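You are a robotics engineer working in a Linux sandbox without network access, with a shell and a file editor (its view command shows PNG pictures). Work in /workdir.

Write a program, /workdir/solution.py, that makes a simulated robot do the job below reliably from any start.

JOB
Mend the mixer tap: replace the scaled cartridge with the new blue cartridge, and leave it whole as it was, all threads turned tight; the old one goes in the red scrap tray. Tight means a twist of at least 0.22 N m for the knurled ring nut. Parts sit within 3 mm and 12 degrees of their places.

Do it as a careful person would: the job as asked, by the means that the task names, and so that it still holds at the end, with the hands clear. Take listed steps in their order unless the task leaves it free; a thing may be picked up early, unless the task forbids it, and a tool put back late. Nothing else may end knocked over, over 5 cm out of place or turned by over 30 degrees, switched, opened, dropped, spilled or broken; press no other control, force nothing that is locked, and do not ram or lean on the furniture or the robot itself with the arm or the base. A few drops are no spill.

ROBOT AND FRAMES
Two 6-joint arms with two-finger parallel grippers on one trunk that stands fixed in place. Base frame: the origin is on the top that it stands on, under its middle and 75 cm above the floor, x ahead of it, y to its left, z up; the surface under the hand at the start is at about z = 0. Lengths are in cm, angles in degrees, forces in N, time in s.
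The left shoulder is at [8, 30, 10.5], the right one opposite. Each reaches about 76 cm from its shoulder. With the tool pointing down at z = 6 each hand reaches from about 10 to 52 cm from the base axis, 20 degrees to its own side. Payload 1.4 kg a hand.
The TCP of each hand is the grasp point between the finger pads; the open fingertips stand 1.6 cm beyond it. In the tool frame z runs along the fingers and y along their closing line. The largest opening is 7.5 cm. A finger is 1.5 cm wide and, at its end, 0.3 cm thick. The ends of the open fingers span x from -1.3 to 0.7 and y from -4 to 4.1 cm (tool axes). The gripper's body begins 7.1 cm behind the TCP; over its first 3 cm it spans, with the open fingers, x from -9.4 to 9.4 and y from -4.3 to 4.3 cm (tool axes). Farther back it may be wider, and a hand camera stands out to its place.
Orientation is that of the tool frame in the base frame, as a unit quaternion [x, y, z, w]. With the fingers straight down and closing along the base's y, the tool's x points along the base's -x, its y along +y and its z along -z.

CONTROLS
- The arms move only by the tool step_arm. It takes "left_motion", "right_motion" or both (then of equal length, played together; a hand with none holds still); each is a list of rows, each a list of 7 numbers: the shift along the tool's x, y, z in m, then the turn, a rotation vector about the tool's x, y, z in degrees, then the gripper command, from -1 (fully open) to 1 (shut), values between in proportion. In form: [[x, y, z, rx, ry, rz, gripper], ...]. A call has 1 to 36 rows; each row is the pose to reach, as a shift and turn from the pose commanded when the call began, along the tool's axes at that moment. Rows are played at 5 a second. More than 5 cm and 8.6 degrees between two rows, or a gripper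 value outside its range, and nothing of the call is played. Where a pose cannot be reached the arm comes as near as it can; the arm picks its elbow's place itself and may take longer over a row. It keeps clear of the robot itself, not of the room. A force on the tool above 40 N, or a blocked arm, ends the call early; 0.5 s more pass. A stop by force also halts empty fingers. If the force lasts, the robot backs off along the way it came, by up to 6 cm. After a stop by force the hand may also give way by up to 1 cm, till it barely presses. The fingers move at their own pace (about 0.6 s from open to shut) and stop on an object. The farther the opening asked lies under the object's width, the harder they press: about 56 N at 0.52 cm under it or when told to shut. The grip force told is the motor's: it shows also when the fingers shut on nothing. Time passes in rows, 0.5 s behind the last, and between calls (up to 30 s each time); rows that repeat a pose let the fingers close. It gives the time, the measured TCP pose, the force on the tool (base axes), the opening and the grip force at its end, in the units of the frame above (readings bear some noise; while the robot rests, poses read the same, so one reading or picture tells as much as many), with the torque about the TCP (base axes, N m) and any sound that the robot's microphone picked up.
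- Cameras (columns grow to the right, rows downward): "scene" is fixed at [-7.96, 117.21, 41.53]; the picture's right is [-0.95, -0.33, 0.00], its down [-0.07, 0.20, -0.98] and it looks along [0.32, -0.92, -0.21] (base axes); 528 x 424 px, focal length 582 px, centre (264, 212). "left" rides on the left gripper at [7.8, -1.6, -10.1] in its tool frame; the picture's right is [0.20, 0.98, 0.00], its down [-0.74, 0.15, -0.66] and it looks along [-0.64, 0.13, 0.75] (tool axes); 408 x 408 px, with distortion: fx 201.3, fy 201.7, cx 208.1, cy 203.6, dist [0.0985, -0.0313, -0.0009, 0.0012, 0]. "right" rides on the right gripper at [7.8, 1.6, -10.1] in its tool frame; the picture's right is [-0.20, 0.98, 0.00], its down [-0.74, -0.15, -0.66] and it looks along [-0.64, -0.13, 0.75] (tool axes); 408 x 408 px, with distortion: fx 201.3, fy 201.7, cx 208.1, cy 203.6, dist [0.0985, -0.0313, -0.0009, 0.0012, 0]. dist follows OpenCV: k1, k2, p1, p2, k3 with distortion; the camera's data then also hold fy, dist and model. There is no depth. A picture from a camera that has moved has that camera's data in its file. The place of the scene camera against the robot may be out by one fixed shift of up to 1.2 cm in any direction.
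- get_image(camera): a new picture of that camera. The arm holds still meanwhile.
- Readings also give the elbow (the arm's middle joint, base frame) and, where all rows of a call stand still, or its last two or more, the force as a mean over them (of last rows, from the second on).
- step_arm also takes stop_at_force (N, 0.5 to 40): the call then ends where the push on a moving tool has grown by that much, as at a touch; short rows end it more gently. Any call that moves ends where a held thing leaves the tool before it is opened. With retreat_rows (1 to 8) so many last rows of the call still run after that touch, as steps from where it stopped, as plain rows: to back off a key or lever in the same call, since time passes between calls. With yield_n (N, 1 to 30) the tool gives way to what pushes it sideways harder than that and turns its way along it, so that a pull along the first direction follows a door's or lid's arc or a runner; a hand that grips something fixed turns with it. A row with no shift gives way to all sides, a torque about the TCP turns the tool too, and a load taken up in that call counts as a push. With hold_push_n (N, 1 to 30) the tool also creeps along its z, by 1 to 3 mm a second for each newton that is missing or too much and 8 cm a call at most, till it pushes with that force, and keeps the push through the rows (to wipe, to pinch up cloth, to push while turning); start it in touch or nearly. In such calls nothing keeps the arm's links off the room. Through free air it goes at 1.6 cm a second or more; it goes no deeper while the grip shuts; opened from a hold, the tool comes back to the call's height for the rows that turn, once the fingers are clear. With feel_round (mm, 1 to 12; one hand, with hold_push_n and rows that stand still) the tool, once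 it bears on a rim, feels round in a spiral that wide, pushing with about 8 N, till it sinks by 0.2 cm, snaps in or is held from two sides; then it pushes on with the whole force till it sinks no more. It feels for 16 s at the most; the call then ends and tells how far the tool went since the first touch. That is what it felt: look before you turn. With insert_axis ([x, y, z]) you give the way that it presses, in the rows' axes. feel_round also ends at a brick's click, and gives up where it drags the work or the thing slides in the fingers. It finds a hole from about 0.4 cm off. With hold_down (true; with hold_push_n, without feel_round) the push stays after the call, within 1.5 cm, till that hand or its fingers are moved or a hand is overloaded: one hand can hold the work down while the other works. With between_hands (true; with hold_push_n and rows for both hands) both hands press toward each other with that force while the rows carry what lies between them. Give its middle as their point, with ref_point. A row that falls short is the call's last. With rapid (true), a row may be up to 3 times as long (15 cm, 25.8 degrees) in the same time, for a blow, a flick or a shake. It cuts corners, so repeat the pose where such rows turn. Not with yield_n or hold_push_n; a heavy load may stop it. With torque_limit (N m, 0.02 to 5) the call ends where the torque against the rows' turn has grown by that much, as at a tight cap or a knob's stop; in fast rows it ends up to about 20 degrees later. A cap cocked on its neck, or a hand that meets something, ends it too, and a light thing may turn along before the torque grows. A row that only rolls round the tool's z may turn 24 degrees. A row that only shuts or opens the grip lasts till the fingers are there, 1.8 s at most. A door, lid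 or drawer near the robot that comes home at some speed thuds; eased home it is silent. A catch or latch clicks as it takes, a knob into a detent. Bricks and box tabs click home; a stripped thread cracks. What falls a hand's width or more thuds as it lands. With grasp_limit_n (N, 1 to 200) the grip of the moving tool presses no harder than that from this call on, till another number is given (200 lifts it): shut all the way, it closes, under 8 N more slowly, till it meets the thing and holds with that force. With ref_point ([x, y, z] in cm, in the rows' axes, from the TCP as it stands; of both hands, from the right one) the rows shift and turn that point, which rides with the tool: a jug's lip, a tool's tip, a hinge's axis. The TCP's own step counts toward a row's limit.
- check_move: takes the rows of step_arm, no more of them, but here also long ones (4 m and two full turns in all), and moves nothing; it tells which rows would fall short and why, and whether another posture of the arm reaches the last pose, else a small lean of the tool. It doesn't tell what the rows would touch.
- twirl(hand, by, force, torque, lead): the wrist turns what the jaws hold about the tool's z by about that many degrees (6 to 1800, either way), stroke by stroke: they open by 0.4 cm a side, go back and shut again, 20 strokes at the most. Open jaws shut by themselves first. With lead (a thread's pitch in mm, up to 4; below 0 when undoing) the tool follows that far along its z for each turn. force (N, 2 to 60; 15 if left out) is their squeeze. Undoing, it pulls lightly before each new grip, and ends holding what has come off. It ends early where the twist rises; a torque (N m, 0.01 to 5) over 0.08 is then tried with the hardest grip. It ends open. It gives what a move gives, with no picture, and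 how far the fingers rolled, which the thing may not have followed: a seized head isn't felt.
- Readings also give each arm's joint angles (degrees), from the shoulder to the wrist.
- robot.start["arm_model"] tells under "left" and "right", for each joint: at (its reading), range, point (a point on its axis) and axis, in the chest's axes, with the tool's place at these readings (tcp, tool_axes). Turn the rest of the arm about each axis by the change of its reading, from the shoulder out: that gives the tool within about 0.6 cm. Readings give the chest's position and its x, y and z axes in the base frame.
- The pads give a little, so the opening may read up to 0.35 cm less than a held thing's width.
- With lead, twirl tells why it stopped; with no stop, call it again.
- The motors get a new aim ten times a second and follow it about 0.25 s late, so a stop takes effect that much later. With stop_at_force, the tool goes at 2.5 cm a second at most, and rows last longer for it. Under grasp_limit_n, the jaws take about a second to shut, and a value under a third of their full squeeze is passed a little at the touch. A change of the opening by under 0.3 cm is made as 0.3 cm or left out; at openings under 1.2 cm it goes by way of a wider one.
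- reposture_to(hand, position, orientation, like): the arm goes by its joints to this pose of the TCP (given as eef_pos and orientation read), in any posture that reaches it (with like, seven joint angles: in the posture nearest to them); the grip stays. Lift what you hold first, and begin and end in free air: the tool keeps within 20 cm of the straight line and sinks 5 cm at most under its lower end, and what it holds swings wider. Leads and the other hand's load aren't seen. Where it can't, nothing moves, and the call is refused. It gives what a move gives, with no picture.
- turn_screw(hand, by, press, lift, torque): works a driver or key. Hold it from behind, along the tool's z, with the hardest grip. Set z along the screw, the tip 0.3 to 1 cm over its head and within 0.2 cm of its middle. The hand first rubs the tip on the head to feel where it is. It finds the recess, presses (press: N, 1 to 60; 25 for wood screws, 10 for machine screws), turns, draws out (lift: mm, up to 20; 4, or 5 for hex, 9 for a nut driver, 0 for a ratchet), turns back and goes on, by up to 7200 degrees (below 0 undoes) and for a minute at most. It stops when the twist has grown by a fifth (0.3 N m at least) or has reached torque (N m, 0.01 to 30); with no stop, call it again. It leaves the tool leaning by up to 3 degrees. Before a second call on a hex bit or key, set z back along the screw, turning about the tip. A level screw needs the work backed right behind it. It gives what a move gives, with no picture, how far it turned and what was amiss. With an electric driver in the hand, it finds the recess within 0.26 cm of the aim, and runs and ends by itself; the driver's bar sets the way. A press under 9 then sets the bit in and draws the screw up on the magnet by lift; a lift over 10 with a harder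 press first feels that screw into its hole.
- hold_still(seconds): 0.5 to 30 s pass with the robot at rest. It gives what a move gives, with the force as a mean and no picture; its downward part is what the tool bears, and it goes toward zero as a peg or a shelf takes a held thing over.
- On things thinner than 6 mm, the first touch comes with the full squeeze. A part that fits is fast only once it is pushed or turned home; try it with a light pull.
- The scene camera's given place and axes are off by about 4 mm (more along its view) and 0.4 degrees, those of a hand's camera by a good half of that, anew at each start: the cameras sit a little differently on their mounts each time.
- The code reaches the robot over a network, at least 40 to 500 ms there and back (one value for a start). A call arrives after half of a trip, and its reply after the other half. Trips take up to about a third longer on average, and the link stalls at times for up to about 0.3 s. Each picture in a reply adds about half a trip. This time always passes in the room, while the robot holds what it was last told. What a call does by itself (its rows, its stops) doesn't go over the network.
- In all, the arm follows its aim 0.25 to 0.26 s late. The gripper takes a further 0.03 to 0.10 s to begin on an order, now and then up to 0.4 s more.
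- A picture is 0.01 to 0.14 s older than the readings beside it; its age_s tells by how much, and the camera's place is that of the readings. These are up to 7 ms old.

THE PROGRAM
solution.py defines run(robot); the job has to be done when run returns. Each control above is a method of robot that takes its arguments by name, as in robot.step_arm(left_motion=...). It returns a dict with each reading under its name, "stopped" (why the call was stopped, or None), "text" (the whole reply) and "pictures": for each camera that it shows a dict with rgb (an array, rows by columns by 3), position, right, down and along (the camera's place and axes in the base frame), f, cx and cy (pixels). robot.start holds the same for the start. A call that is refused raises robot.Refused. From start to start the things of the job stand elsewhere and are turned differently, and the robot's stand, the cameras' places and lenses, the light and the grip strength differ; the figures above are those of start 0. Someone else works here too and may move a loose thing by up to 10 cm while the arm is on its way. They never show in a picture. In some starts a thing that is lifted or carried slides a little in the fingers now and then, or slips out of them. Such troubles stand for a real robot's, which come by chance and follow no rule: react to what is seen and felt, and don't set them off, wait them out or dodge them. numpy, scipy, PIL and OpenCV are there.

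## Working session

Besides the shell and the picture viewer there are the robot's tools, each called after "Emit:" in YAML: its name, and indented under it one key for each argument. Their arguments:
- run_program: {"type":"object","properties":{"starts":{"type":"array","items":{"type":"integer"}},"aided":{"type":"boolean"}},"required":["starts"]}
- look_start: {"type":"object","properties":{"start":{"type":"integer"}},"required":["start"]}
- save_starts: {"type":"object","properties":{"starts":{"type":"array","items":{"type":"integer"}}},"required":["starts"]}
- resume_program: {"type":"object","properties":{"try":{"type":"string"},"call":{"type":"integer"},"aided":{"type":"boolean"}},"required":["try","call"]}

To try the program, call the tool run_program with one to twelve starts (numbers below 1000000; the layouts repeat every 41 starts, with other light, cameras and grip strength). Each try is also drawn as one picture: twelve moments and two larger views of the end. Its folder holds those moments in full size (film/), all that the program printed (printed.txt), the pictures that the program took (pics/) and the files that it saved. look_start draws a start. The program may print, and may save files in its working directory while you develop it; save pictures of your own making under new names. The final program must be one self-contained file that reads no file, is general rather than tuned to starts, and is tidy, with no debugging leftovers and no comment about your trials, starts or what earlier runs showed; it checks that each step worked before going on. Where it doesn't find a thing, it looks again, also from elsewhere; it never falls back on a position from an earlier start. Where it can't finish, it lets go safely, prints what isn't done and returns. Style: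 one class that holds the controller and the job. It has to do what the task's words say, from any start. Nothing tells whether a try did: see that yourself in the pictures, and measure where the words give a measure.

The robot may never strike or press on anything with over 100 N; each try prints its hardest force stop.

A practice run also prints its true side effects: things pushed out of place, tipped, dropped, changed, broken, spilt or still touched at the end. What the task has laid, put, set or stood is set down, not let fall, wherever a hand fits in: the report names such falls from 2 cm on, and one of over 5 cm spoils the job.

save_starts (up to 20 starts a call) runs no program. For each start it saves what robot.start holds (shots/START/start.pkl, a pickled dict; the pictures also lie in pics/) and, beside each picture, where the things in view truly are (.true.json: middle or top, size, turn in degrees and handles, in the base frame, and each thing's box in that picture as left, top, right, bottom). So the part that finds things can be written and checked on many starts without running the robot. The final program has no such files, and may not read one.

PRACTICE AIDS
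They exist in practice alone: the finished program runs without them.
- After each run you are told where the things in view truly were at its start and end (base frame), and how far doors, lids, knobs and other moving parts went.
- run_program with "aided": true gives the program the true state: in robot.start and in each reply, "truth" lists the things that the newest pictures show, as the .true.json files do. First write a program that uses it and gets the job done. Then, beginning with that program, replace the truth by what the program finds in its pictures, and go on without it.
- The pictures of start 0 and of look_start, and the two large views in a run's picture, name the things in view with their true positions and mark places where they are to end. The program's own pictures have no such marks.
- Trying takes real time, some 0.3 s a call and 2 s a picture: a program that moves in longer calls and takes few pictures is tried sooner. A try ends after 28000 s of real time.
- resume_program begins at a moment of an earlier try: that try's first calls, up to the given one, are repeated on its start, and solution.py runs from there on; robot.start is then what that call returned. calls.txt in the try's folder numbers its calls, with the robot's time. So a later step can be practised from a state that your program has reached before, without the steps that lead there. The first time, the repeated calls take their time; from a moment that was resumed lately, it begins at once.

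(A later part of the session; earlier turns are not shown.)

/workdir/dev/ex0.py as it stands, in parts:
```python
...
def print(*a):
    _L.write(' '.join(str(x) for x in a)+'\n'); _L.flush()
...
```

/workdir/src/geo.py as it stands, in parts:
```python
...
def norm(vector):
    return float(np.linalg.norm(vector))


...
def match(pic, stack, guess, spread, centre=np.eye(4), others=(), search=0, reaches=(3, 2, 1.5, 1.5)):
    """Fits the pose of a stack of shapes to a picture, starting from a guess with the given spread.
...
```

```bash
cd /workdir && awk '/===== 8 /,0' runs/030_start130/log.txt | grep -v 'fit[0-9]' | cut -c1-330 | head -60
```

```text
===== 8 refit ['nut'] call 360 cpu 60.14
GRASP nut [  0.09  -0.05   1.85   0.     0.   150.  ]
    #361 t590.6 n24 l [27.81 41.54  6.95] err [-0.14  0.09  0.07] [0.1 0.5 0.6] F [0.9, -0.5, 1.7] T [0.03, 0.04, 0.05] w 6.10 0.10  
      truth mixer.leve [23.9, 43.6, 2.3] y-45 t0
spot nut [27.86 41.76  1.52] -127.03 tilt 0.06 moved [-0.05  0.18 -0.08] support 0.66 122
  tint nut [1.14 0.22]
    #363 t592.1 n3 l [27.76 41.73  5.37] err [-0.26 -0.03  0.29] [0.1 0.9 0.7] F [4.0, 0.7, 10.7] T [0.29, 0.16, -0.02] w 6.08 0.00  
    #364 t593.9 n3 l [27.76 41.73  4.07] err [-0.37 -0.05  1.49] [0.9 0.5 0.5] F [2.2, -1.6, 13.7] T [0.42, 0.12, -0.04] w 6.08 0.00 stopped in row 3 (left hand): the force on the tool passed its limit at 41 N (the readings are from after the stop); the commanded pose is now the measured one ['stops so far: 1, the hardest at 41 
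TROUBLE the hand met something on its way ['refit', 'pick_up', 'grasp', 'come_to', 'settle']
    #365 t600.1 n28 l [27.39 41.67 18.  ] err [ 0.06  0.01 -0.31] [-0.5  0.8  0.2] F [-0.9, -1.2, -2.9] T [-0.02, -0.05, -0.02] w 6.10 0.10  ['stops so far: 1, the hardest at 41 N']
GRASP nut [  0.09  -0.05   1.85   0.     0.   150.  ]
    #366 t601.6 n2 l [27.45 41.69 18.  ] err [ 0.07  0.02 -0.24] [-0.5  0.8  0. ] F [-2.5, -2.6, -3.2] T [0.0, -0.03, -0.01] w 6.10 0.00  ['stops so far: 1, the hardest at 41 N']
    #368 t605.7 n13 l [27.76 41.73  6.87] err [-0.14 -0.05  0.18] [0.2 0.3 0.4] F [-0.7, 0.3, 1.0] T [-0.04, 0.06, 0.03] w 6.10 0.10  ['stops so far: 1, the hardest at 41 N']
spot nut [27.91 41.72  1.51] -127.03 tilt 0.03 moved [ 0.05 -0.05 -0.01] support 0.69 122
  tint nut [1.12 0.22]
    #370 t607.1 n3 l [27.82 41.68  5.36] err [-0.3  -0.08  0.29] [0.1 0.7 0.2] F [2.9, 2.0, 9.7] T [0.22, 0.14, -0.05] w 6.08 0.00  ['stops so far: 1, the hardest at 41 N']
    #371 t608.4 n3 l [27.82 41.68  4.06] err [-0.63 -0.13  1.04] [0.3 1.4 0.2] F [6.9, -2.5, 36.5] T [0.98, 0.36, -0.12] w 6.05 0.00  ['stops so far: 1, the hardest at 41 N']
    #372 t609.3 n2 l [27.82 41.68  4.06] err [-0.42 -0.05  1.49] [0.9 0.6 0.2] F [1.1, -1.5, 17.6] T [0.52, 0.12, -0.08] w 6.08 0.10 stopped in row 2 (left hand): the force on the tool passed its limit at 52 N (the readings are from after the stop); the commanded pose is now the measured one ['stops so far: 2, the hardest at 52 
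    #373 t610.4 n2 l [27.82 41.68  4.06] err [-0.44 -0.04  1.5 ] [1.  0.6 0.2] F [4.7, -1.2, 18.0] T [0.49, 0.21, -0.13] w 6.08 0.00 stopped in row 2 (left hand): the force on the tool passed its limit at 64 N (the readings are from after the stop); the commanded pose is now the measured one ['stops so far: 3, the hardest at 64 
    #374 t611.4 n2 l [27.82 41.68  4.06] err [-0.42 -0.04  1.49] [1.  0.8 0.2] F [0.5, -2.0, 15.3] T [0.45, 0.08, -0.1] w 6.08 0.00 stopped in row 2 (left hand): the force on the tool passed its limit at 53 N (the readings are from after the stop); the commanded pose is now the measured one ['stops so far: 4, the hardest at 64 N
    #375 t612.5 n2 l [27.82 41.68  4.06] err [-0.43 -0.03  1.48] [1.  0.9 0.1] F [2.2, -3.4, 16.6] T [0.52, 0.12, -0.13] w 6.08 0.10 stopped in row 2 (left hand): the force on the tool passed its limit at 62 N (the readings are from after the stop); the commanded pose is now the measured one ['stops so far: 5, the hardest at 64 
spot nut [27.79 41.7   1.52] -127.03 tilt 0.13 moved [-0.12 -0.02  0.  ] support 0.73 122
  tint nut [1.36 0.22]
    #377 t614.1 n5 l [27.7  41.65  3.37] err [-0.32 -0.02  2.16] [1.2 0.7 0.1] F [0.6, -2.8, 16.8] T [0.52, 0.11, -0.08] w 6.08 0.00 stopped in row 4 (left hand): the force on the tool passed its limit at 54 N (the readings are from after the stop); the commanded pose is now the measured one ['stops so far: 6, the hardest at 64 
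TROUBLE the hand met something on its way ['refit', 'pick_up', 'grasp', 'come_to', 'settle']
    #378 t620.4 n28 l [27.37 41.64 18.  ] err [ 0.04  0.04 -0.58] [-0.5  0.9  0.2] F [0.1, -0.8, -2.9] T [0.02, -0.04, 0.01] w 6.10 0.00  ['stops so far: 6, the hardest at 64 N']
GRASP nut [  0.09  -0.05   1.85   0.     0.   150.  ]
    #379 t621.9 n2 l [27.41 41.67 18.  ] err [-0.02 -0.01 -0.58] [-0.5  1.   0. ] F [-1.1, -1.4, -3.4] T [0.0, -0.07, -0.01] w 6.10 0.00  ['stops so far: 6, the hardest at 64 N']
    #381 t626.0 n13 l [27.7  41.65  6.87] err [-0.18  0.01  0.18] [0.1 0.4 0.2] F [0.0, -0.3, 1.9] T [0.04, 0.07, 0.0] w 6.10 0.10  ['stops so far: 6, the hardest at 64 N']
spot nut [27.91 41.71  1.47] -127.03 tilt 0.08 moved [ 0.12  0.02 -0.04] support 0.65 122
  tint nut [1.14 0.23]
    #383 t627.5 n3 l [27.81 41.68  5.32] err [-0.37 -0.11  0.33] [0.1 0.8 0.1] F [2.1, 0.1, 10.1] T [0.23, 0.1, -0.01] w 6.08 0.10  ['stops so far: 6, the hardest at 64 N']
    #384 t629.5 n3 l [27.81 41.68  4.02] err [-0.49 -0.02  1.57] [0.9 0.8 0.2] F [0.5, -1.8, 12.6] T [0.39, 0.1, -0.05] w 6.08 0.10 stopped in row 3 (left hand): the force on the tool passed its limit at 40 N (the readings are from after the stop); the commanded pose is now the measured one ['stops so far: 7, the hardest at 64 N
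TROUBLE the hand met something on its way ['refit', 'pick_up', 'grasp', 'come_to', 'settle']
    #385 t635.8 n28 l [27.32 41.65 18.  ] err [ 0.04  0.04 -0.34] [-0.4  0.7  0.1] F [0.4, -0.6, -2.3] T [0.01, -0.05, 0.0] w 6.10 0.10  ['stops so far: 7, the hardest at 64 N']
GRASP nut [  0.09  -0.05   1.85   0.     0.   150.  ]
    #386 t637.2 n2 l [27.36 41.7  18.  ] err [ 0.03  0.01 -0.28] [-0.5  0.8 -0. ] F [0.4, -0.9, -2.8] T [0.03, -0.05, 0.03] w 6.10 0.10  ['stops so far: 7, the hardest at 64 N']
    #388 t641.3 n13 l [27.81 41.68  6.82] err [-0.22 -0.04  0.2 ] [0.2 0.6 0.2] F [-0.4, -0.2, 2.7] T [0.02, 0.08, 0.05] w 6.10 0.10  ['stops so far: 7, the hardest at 64 N']
spot nut [27.93 41.75  1.44] -127.03 tilt 0.07 moved [ 0.02  0.04 -0.03] support 0.64 122
  tint nut [1.18 0.23]
    #390 t642.8 n3 l [27.84 41.72  5.29] err [-0.3  -0.1   0.36] [0.1 0.9 0.2] F [3.0, -0.3, 9.2] T [0.23, 0.08, -0.01] w 6.08 0.00  ['stops so far: 7, the hardest at 64 N']
    #391 t644.7 n3 l [27.84 41.72  3.99] err [-0.45 -0.06  1.61] [0.9 0.3 0.1] F [1.0, -2.8, 13.2] T [0.42, 0.13, -0.04] w 6.08 0.10 stopped in row 3 (left hand): the force on the tool passed its limit at 40 N (the readings are from after the stop); the commanded pose is now the measured one ['stops so far: 8, the hardest at 64 
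TROUBLE the hand met something on its way ['refit', 'pick_up', 'grasp', 'come_to', 'settle']
    #392 t651.0 n28 l [27.39 41.65 18.  ] err [ 0.07 -0.03 -0.26] [-0.4  0.9  0.1] F [-0.7, -1.0, -2.5] T [0.0, -0.08, -0.02] w 6.10 0.00  ['stops so far: 8, the hardest at 64 N']
GRASP nut [  0.09  -0.05   1.85   0.     0.   150.  ]
    #393 t652.3 n2 l [27.46 41.63 18.  ] err [ 0.07  0.03 -0.16] [-0.5  0.8  0. ] F [-3.0, -1.6, -3.2] T [-0.03, -0.04, -0.04] w 6.10 0.00  ['stops so far: 8, the hardest at 64 N']
    #395 t656.4 n13 l [27.84 41.72  6.79] err [-0.18 -0.01  0.12] [0.2 0.5 0.4] F [1.0, 0.3, 2.1] T [-0.01, 0.08, 0.03] w 6.10 0.20  ['stops so far: 8, the hardest at 64 N']
spot nut [27.92 41.75  1.45] -127.03 tilt 0.08 moved [-0.01 -0.    0.01] support 0.65 122
  tint nut [1.17 0.23]
    #397 t657.9 n3 l [27.83 41.72  5.3 ] err [-0.36 -0.12  0.35] [-0.   0.8  0.2] F [4.0, 0.6, 11.1] T [0.3, 0.14, -0.02] w 6.08 0.00  ['stops so far: 8, the hardest at 64 N']
    #398 t659.8 n3 l [27.83 41.72  4.  ] err [-0.48 -0.09  1.57] [0.7 1.2 0.2] F [1.0, -2.1, 13.7] T [0.43, 0.07, -0.1] w 6.08 0.10 stopped in row 3 (left hand): the force on the tool passed its limit at 40 N (the readings are from after the stop); the commanded pose is now the measured one ['stops so far: 9, the hardest at 64 N
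TROUBLE the hand met something on its way ['refit', 'pick_up', 'grasp', 'come_to', 'settle']
    #399 t666.1 n28 l [27.35 41.62 18.  ] err [ 0.06  0.02 -0.38] [-0.4  0.6  0.1] F [0.0, -0.7, -3.0] T [0.05, -0.1, 0.06] w 6.10 0.10  ['stops so far: 9, the hardest at 64 N']
GRASP nut [  0.09  -0.05   1.85   0.     0.   150.  ]
    #400 t667.5 n2 l [27.41 41.65 18.  ] err [ 0.09  0.03 -0.26] [-0.4  0.9  0. ] F [-2.4, -1.5, -3.1] T [-0.01, -0.05, 0.03] w 6.10 0.00  ['stops so far: 9, the hardest at 64 N']
    #402 t671.6 n13 l [27.83 41.72  6.8 ] err [-0.13 -0.02  0.18] [0.2 0.5 0.2] F [0.0, -0.6, 1.9] T [0.02, 0.08, 0.05] w 6.10 0.10  ['stops so far: 9, the hardest at 64 N']
      truth mixer.leve [23.9, 43.7, 2.3] y-45 t0
spot nut [27.94 41.76  1.44] -127.03 tilt 0.05 moved [ 0.02  0.01 -0.01] support 0.67 122
  tint nut [1.19 0.23]
    #404 t673.1 n3 l [27.85 41.72  5.29] err [-0.33 -0.09  0.36] [-0.   0.8  0.2] F [3.2, -0.3, 9.8] T [0.22, 0.11, 0.02] w 6.08 0.00  ['stops so far: 9, the hardest at 64 N']
```

View /workdir/runs/030_start141/film.png

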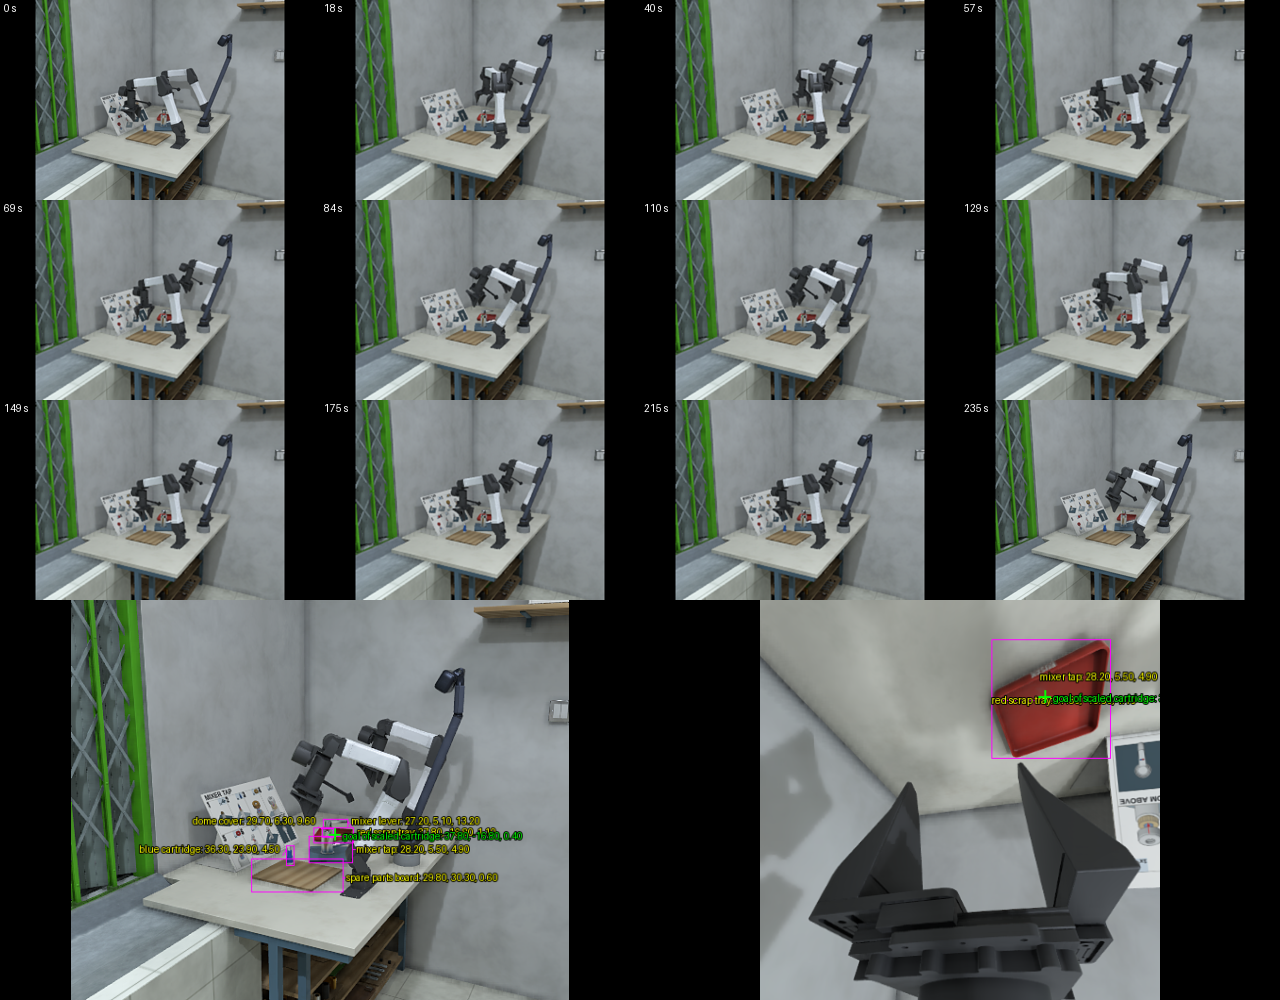

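```bash
cd /workdir && grep TROUBLE runs/030_start141/log.txt | head -2; grep -E '=====|clearest|unknown|mixer.leve|ring.nut' runs/030_start130/log.txt | grep -vE 'ring.nut \[37' | cut -c1-200 | head -60; grep -A1 'spot nut' runs/030_start130/log.txt | grep -o 'fit[0-9]*' | head -3; grep -E '=====|colla.ring|GRASP collar|spot collar|held collar' runs/030_start138/log.txt | cut -c1-140 | tail -42
```

```text
TROUBLE 'yaw' ['look_round', 'find_part', 'view', 'picture', 'f']
TROUBLE 'yaw' ['look_round', 'find_part', 'view', 'picture', 'f']
===== 0 look_round [] call 0 cpu 0.50
      truth mixer.tap [35.6, 14.4, 4.9] y-99 t0; blue.cart [38.2, 38.9, 4.5] y-69 t0; colla.ring [37.3, 14.1, 11.2] y-99 t0; dome.cove [37.3, 14.1, 9.6] y-99 t0; mixer.leve [34.5, 14.5, 13.2] y-99 t0;
===== 1 remove ['lever'] call 31 cpu 34.91
      truth mixer.leve [34.8, 14.4, 16.3] y-99 t2
      truth mixer.leve [24.8, 39.9, 18.7] y-61 t2
clearest -6.83 [25.23 49.14  1.52] -45.74 [-0.01 -0.1   1.78  5.53 -5.18 90.52]
      truth mixer.leve [23.2, 46.7, 4.8] y-45 t1
      truth mixer.leve [23.4, 46.7, 2.3] y-45 t0
===== 2 remove ['collar'] call 58 cpu 36.95
clearest -6.36 [28.71 34.36  1.52] -109.28 [  0.03  -0.03   1.83  -0.78   0.54 120.16]
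===== 3 remove ['dome'] call 86 cpu 38.44
clearest -6.19 [34.46 52.72  1.52] -36.39 [-0.04 -0.13  1.65 -0.95  0.74 75.  ]
===== 4 remove ['nut'] call 113 cpu 40.00
      truth ring.nut [27.1, 41.2, 18.3] y-42 t7
clearest -2.59 [28.02 41.62  1.52] -126.96 [ -0.08   0.04   1.8    0.32   0.18 154.81]
      truth ring.nut [28.1, 41.3, 4.4] y-43 t0
      truth ring.nut [28.0, 41.3, 1.8] y-44 t0
===== 5 choose_scrap_hand [] call 286 cpu 44.40
===== 6 scrap [] call 286 cpu 50.14
===== 7 refit ['new cartridge'] call 318 cpu 57.82
===== 8 refit ['nut'] call 360 cpu 60.14
      truth mixer.leve [23.9, 43.6, 2.3] y-45 t0
      truth mixer.leve [23.9, 43.7, 2.3] y-45 t0
fit056
fit080
fit081
===== 0 look_round [] call 0 cpu 0.43
      truth mixer.tap [20.9, -0.9, 4.9] y-84 t0; blue.cart [38.1, 17.2, 4.5] y-89 t0; colla.ring [22.6, -0.7, 11.2] y-84 t0; dome.cove [22.6
===== 1 remove ['lever'] call 29 cpu 15.99
===== 2 remove ['collar'] call 57 cpu 17.79
GRASP collar [-0.09 -0.05  1.88  0.    0.   30.  ]
      truth colla.ring [22.6, -0.9, 15.4] y-84 t4
held collar [-0.03  0.01  0.03 -0.02 -0.53 -0.02] support 0.79 90
      truth colla.ring [28.4, 24.0, 18.4] y-45 t6
      truth colla.ring [22.5, 15.9, 4.5] y-71 t0
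held collar [-0.01  0.01  0.   -0.1  -0.48 -0.04] support 0.73 88
      truth colla.ring [22.5, 15.9, 1.6] y-71 t0
spot collar [22.14 16.29  1.27] -70.52 tilt 0.04 moved [-0.07  0.08  0.04] support 0.88 117
===== 3 remove ['dome'] call 84 cpu 19.06
===== 4 remove ['nut'] call 111 cpu 20.67
===== 5 choose_scrap_hand [] call 286 cpu 25.73
===== 6 scrap [] call 303 cpu 36.27
===== 7 refit ['new cartridge'] call 333 cpu 45.18
===== 8 refit ['nut'] call 376 cpu 47.77
===== 9 refit ['dome'] call 586 cpu 161.80
===== 10 refit ['collar'] call 622 cpu 164.01
GRASP collar [-0.09 -0.05  1.88  0.    0.   30.  ]
spot collar [22.16 16.21  1.27] -70.52 tilt 0.01 moved [ 0.02 -0.08 -0.  ] support 0.80 116
spot collar [22.12 16.17  1.34] -70.52 tilt 0.06 moved [-0.04 -0.04  0.07] support 0.83 116
      truth colla.ring [22.6, 15.8, 3.3] y-71 t0
held collar [-0.2   0.06  0.4  -0.8  -3.59 -1.27] support 0.77 90
      truth colla.ring [22.6, -0.6, 16.5] y-26 t5
held collar [ 0.01 -0.02 -0.04 -0.   -0.17  0.15] support 0.78 89
      truth colla.ring [22.4, -0.6, 14.3] y-25 t4
held collar [ 0.02 -0.01 -0.02 -0.01 -0.04  0.11] support 0.77 90
      truth colla.ring [22.4, -0.6, 14.2] y-25 t4
      truth colla.ring [22.4, -0.7, 13.8] y-25 t4
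      truth colla.ring [22.2, -0.8, 13.5] y-25 t4
      truth colla.ring [22.4, -0.7, 11.8] y-16 t23
      truth colla.ring [22.5, -0.7, 11.8] y-13 t23
===== 11 refit ['lever'] call 678 cpu 167.91
      truth colla.ring [22.7, -0.7, 11.2] y-10 t0; mixer.leve [19.8, -1.0, 13.2] y-83 t0
===== 12 rest [] call 721 cpu 172.48
```

```bash
cd /workdir && awk '/===== 10 /,/===== 11 /' runs/030_start138/log.txt | cut -c1-170 | grep -vE 'track plate' | head -40; grep -h '^held' runs/0{23,26,30}_*/log.txt | python3 -c "
import sys,re,collections
import numpy as np
D=collections.defaultdict(list)
for l in sys.stdin:
    m=re.match(r'held (.*) \[(.*)\] support ([\d.]+)',l); v=np.array(m[2].split(),float); D[m[1]].append((np.linalg.norm(v[:3]),float(m[3]),v))
for k,x in D.items():
    s=np.array([a[1] for a in x]); print(k,len(x),'support pct',np.percentile(s,[2,10,50]))
    for a in x:
        if a[0]>0.27: print('    ',a[2],a[1])
"
```

```text
===== 10 refit ['collar'] call 622 cpu 164.01
GRASP collar [-0.09 -0.05  1.88  0.    0.   30.  ]
    #623 t1083.2 n18 l [22.06 16.35  6.65] err [-0.19  0.3   0.21] [0.2 0.1 0.3] F [-0.4, -0.2, 2.4] T [0.06, 0.0, 0.02] w 4.73 0.10  
spot collar [22.16 16.21  1.27] -70.52 tilt 0.01 moved [ 0.02 -0.08 -0.  ] support 0.80 116
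      [fit147]
  tint collar [1.51 1.32]
    #625 t1084.6 n3 l [22.09 16.28  5.15] err [-0.22  0.31  0.2 ] [0.3 0.1 0.3] F [0.8, 0.2, 2.3] T [0.1, -0.02, 0.0] w 4.73 0.10  
    #626 t1085.8 n3 l [22.09 16.28  3.85] err [-0.08  0.17  0.01] [0.2 0.  0.3] F [-1.0, -0.6, 2.0] T [0.1, 0.02, 0.02] w 4.73 0.00  
    #627 t1086.8 n2 l [22.09 16.28  3.85] err [-0.02  0.01 -0.1 ] [-0. -0.  0.] F [-1.0, 1.0, 0.0] T [0.07, 0.02, -0.01] w 4.73 0.10  
spot collar [22.12 16.17  1.34] -70.52 tilt 0.06 moved [-0.04 -0.04  0.07] support 0.83 116
      [fit148]
  tint collar [1.6  1.41]
    #629 t1088.1 n2 l [22.04 16.24  3.22] err [0.03 0.07 0.01] [-0.1 -0.1  0.2] F [-0.7, 0.2, 2.9] T [0.09, 0.02, 0.07] w 4.73 0.30  
    #630 t1091.5 n7 l [22.04 16.24  3.22] err [-0.01  0.   -0.15] [-0.   0.  -0.1] F [2.4, -1.9, 0.6] T [0.01, 0.04, 0.0] w 2.60 13.90  
    #631 t1093.5 n7 l [22.04 16.24  5.22] err [ 0.16 -0.03 -0.32] [-0.  0.  0.] F [0.2, -0.5, -3.5] T [0.0, -0.04, 0.04] w 2.60 13.90  
      truth colla.ring [22.6, 15.8, 3.3] y-71 t0
held collar [-0.2   0.06  0.4  -0.8  -3.59 -1.27] support 0.77 90
      [fit149]
    #633 t1098.6 n19 l [22.28 -0.38 18.01] err [0.   0.25 0.08] [-0.1 -0.4 -0.4] F [-3.5, 5.0, -3.8] T [0.02, -0.06, -0.08] w 2.60 14.00  
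      truth colla.ring [22.6, -0.6, 16.5] y-26 t5
held collar [ 0.01 -0.02 -0.04 -0.   -0.17  0.15] support 0.78 89
      [fit150]
      [fit151]
    #635 t1100.2 n3 l [22.15 -0.36 16.06] err [-0.12  0.32  0.15] [-0.1 -0.3 -0.3] F [0.5, -0.4, 2.7] T [0.05, -0.03, -0.03] w 2.60 14.00  
    #636 t1101.2 n2 l [22.15 -0.36 16.06] err [ 0.    0.21 -0.05] [ 0.1  0.1 -0.2] F [-4.0, 4.9, -3.0] T [0.06, -0.04, -0.01] w 2.60 14.20  
    #637 t1102.2 n2 l [22.15 -0.36 16.06] err [-0.02  0.11 -0.04] [ 0.1  0.  -0.2] F [-3.4, 5.2, -3.0] T [0.04, -0.07, -0.06] w 2.60 14.10  
      truth colla.ring [22.4, -0.6, 14.3] y-25 t4
held collar [ 0.02 -0.01 -0.02 -0.01 -0.04  0.11] support 0.77 90
      [fit152]
      [fit153]
aim [-0.02  0.15 -0.07 -0.03 -0.13 -0.27]
    #639 t1103.6 n2 l [22.07 -0.4  15.76] err [0.02 0.11 0.07] [ 0.1  0.  -0.2] F [0.1, 0.1, 1.6] T [0.04, -0.03, -0.04] w 2.60 14.00  
  sink 2.60 2.66 [0.02 0.11]
      truth colla.ring [22.4, -0.6, 14.2] y-25 t4
      [fit154]
  seen [0.   0.11]
    #641 t1104.9 n2 l [22.09 -0.4  15.46] err [-0.02  0.01  0.03] [ 0.1  0.  -0.2] F [1.1, 0.1, 2.1] T [0.05, -0.03, -0.03] w 2.60 13.90  
  sink 2.30 2.32 [-0.02  0.01]
      truth colla.ring [22.4, -0.7, 13.8] y-25 t4
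      [fit155]
lever 180 support pct [0.66  0.709 0.78 ]
collar 172 support pct [0.7384 0.781  0.87  ]
     [-0.2   0.06  0.4  -0.8  -3.59 -1.27] 0.77
dome 209 support pct [0.7516 0.78   0.86  ]
     [ 0.34 -0.    1.19  0.07  0.63  0.09] 0.9
     [ 0.28  0.01 -0.09 -0.38  1.02  0.05] 0.94
nut 172 support pct [0.6242 0.691  0.835 ]
     [-0.31 -0.   -0.23 -0.17 -0.11  0.  ] 0.87
     [-0.35  0.05  0.31 -0.5   0.94 -0.9 ] 0.68
old cartridge 68 support pct [0.5834 0.66   0.75  ]
     [-0.62 -0.15  0.63  0.44  0.12  3.2 ] 0.76
new cartridge 106 support pct [0.71 0.73 0.78]
```

```bash
cd /workdir && ls && ls dev src && wc -l src/*.py solution.py && cat dev/build.py && cat dev/wrap.py
```

```text
dev
pics
runs
shots
solution.py
src
start0
dev:
a.png
ba1.py
ba2.py
ba3.py
ba4.py
ba5.py
bias.py
bias2.py
build.py
cal.py
dims.py
e1.py
e2.py
e3.py
e4.py
ed.py
env.py
ex0.py
fing.py
geo_old.py
geo_v2.py
geo_v3.py
geo_v4.py
geo_v5.py
geo_v6.py
job_v1.py
job_v2.py
job_v3.py
job_v4.py
job_v5.py
job_v6.py
kin.py
lg.py
lib0.py
lib1.py
m_left_0.png
m_left_12.png
m_right_0.png
m_right_12.png
m_scene_0.png
m_scene_12.png
mk.sh
mont.py
ov.py
rec.py
rec2.py
sh.sh
shapes0.py
sum.sh
sv.py
sv2.py
t1.py
t10.py
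t11.py
t12.py
t13.py
t14.py
t15.py
t2.py
t3.py
t4.py
t5.py
t6.py
t7.py
t8.py
t9.py
tab.py
tints.py
tri.py
vis.py
wall.py
wrap.py
x1.py
x2.py
x3.py
x4.py
x5.py
zoom.py

src:
geo.py
job.py
   407 src/geo.py
  1275 src/job.py
  1762 solution.py
  3444 total
"""build.py final | build.py dev [last] | build.py resume RUN INDEX [last] [extra.py]"""
import sys,pickle,base64,zlib,re
src=open('/workdir/src/geo.py').read()+open('/workdir/src/job.py').read()
if sys.argv[1]=='final':
    out=''.join(l for l in src.splitlines(True) if '#DBG' not in l)
else:
    state=None;first=0;calls=0;rest=sys.argv[2:]
    if sys.argv[1]=='resume':
        first=int(rest[1].split('@')[0])
        if '@' in rest[1]:
            f=open(f'/workdir/runs/{rest[0]}/allstates.pkl','rb')
            while True:
                c,raw=pickle.load(f)
                if c==int(rest[1].split('@')[1]): break
        else: raw=open(f'/workdir/runs/{rest[0]}/state{first:02d}.pkl','rb').read()
        calls=pickle.loads(raw)[1]
        state=base64.b64encode(zlib.compress(raw)).decode(); rest=rest[2:]; print('resume at call',calls)
    last=int(rest[0]) if rest else 99
    out=src+f'\nSTATE={state!r}\nFIRST={first}\nLAST={last}\nCALLS0={calls}\nEXTRA=None\n'+open('/workdir/dev/wrap.py').read()
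    if len(rest)>1: out+=open(rest[1]).read()
open('/workdir/solution.py','w').write(out)
compile(out,'solution.py','exec')


# ---- development wrapper ----
import pickle, base64, zlib, traceback, time as _time, os
np.set_printoptions(suppress=True, precision=2, linewidth=220)
_LOG = open('log.txt', 'w')
_S = SimpleNamespace(calls=CALLS0, truth=None, n=0, job=None, drop=None)
def note(*a):
    _LOG.write(' '.join(f'{x:.2f}' if isinstance(x, (float, np.floating)) else str(x) for x in a) + '\n'); _LOG.flush()
def trace(job, rows):
    r = job.reading; a = job.arm
    extra = [l for l in r['text'].split('\n') if l.strip() and not l.startswith(('left_', 'right_', 'chest', 'time', 'left joints', 'right joints', 'truth'))]
    want = job.pose_at(a.command - a.bias); got = job.tool()
    note(f'    #{_S.calls} t{r["time"]} n{rows} {a.hand[0]}', want[:3, 3], 'err', got[:3, 3] - want[:3, 3], np.round(step_of(got @ inv(want))[3:], 1), 'F', r[a.hand + '_contact_force'], 'T', r[a.hand + '_torque'], 'w', r[a.hand + '_grip_width'], r[a.hand + '_gripper_force'], r['stopped'] or '', extra or '')
def show(pic, stack, fit, others=()):
    _S.n += 1
    p = {k: v for k, v in vars(pic).items() if k != 'edges'}; p['rgb'] = np.uint8(p['rgb'])
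    pickle.dump(dict(pic=p, stack=dict(stack), fit=fit and vars(fit), others=list(others), truth=_S.truth, call=_S.calls, holding=_S.job and _S.job.holding), open(f'fit{_S.n:03d}_{(list(stack) or ["sea"])[-1].split()[-1 if "ca" not in (list(stack) or [""])[-1] else -2][:3]}.pkl', 'wb'))
    note(f'      [fit{_S.n:03d}]')
class _Robot:
    def __init__(s, r): s._r = r; s.start = r.start; s.Refused = r.Refused; s._last = None
    def __getattr__(s, k):
        def f(**kw):
            if _S.job is not None: _ALL.write(pickle.dumps((_S.calls, snapshot(_S.job)))); _ALL.flush()
            if _S.drop is not None and k == 'step_arm' and _S.job.holding and _S.job.holding not in _S.job.fitted:
                key = _S.job.arm.hand + '_motion'; rows = kw[key]
                if _S.drop < len(rows):
                    cut = _S.drop; _S.drop = None
                    rows = rows[:cut] + [r[:6] + [-0.6] for r in (rows[cut:] + rows[-1:] * 2)[:2]]
                    s._r.step_arm(**{key: rows})
                    out = s._r.step_arm(**{key: [[0, 0, 0, 0, 0, 0, 1]] * 5}); _S.calls += 2
                    out['stopped'] = 'DROPPED'; note('DROP', _S.job.holding, out[_S.job.arm.hand + '_eef_pos'])
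                    return out
                _S.drop -= len(rows)
            out = getattr(s._r, k)(**kw); _S.calls += 1
            t = out.get('truth')
            if t and k == 'get_image':
                t = t['things'] if isinstance(t, dict) else t
                _S.truth = t
                cur = {x['name']: (tuple(x['centre']), x['yaw'], x['tilt']) for x in t if 'centre' in x}
                s._last = s._last or {}
                ch = {n: v for n, v in cur.items() if s._last.get(n) != v}; s._last.update(cur)
                if ch: note('      truth', '; '.join(f'{n.split()[-2][:5]}.{n.split()[-1][:4]} {list(v[0])} y{v[1]:.0f} t{v[2]}' for n, v in ch.items()))
            return out
        return f
_ALL = open('allstates.pkl', 'wb')
def snapshot(job):
    st = {k: v for k, v in vars(job).items() if k not in ('robot', 'reading', 'troubles')}
    keep = {h: a.pictures for h, a in job.arms.items()}
    for a in job.arms.values(): a.pictures = []
    raw = pickle.dumps((st, _S.calls, {k: v for k, v in job.reading.items() if k not in ('pictures', 'truth')}))
    for h, a in job.arms.items(): a.pictures = keep[h]
    return raw
def checkpoint(job, index, step, names):
    if index < FIRST: return True
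    if index > LAST + 1: return True
    note('=====', index, step.__name__, names, 'call', _S.calls, 'cpu', _time.process_time())
    open(f'state{index:02d}.pkl', 'wb').write(snapshot(job))
    return index > LAST
def run(robot):
    r = _Robot(robot)
    try:
        if STATE:
            job = TapRepair.__new__(TapRepair); st, _, reading = pickle.loads(zlib.decompress(base64.b64decode(STATE)))
            vars(job).update(st); job.robot = r; job.reading = reading
            vars(job).setdefault('tried_grips', []); job.troubles = RuntimeError, LookupError, np.linalg.LinAlgError, robot.Refused
            for a in job.arms.values(): vars(a).setdefault('calibrated', bool(a.offset.any()))
        else:
            job = TapRepair(r)
        _S.job = job
        EXTRA(job) if EXTRA else job.work()
    except Exception:
        note(traceback.format_exc()); print(traceback.format_exc()[-700:])
    note('END call', _S.calls, 'cpu', _time.process_time())
```

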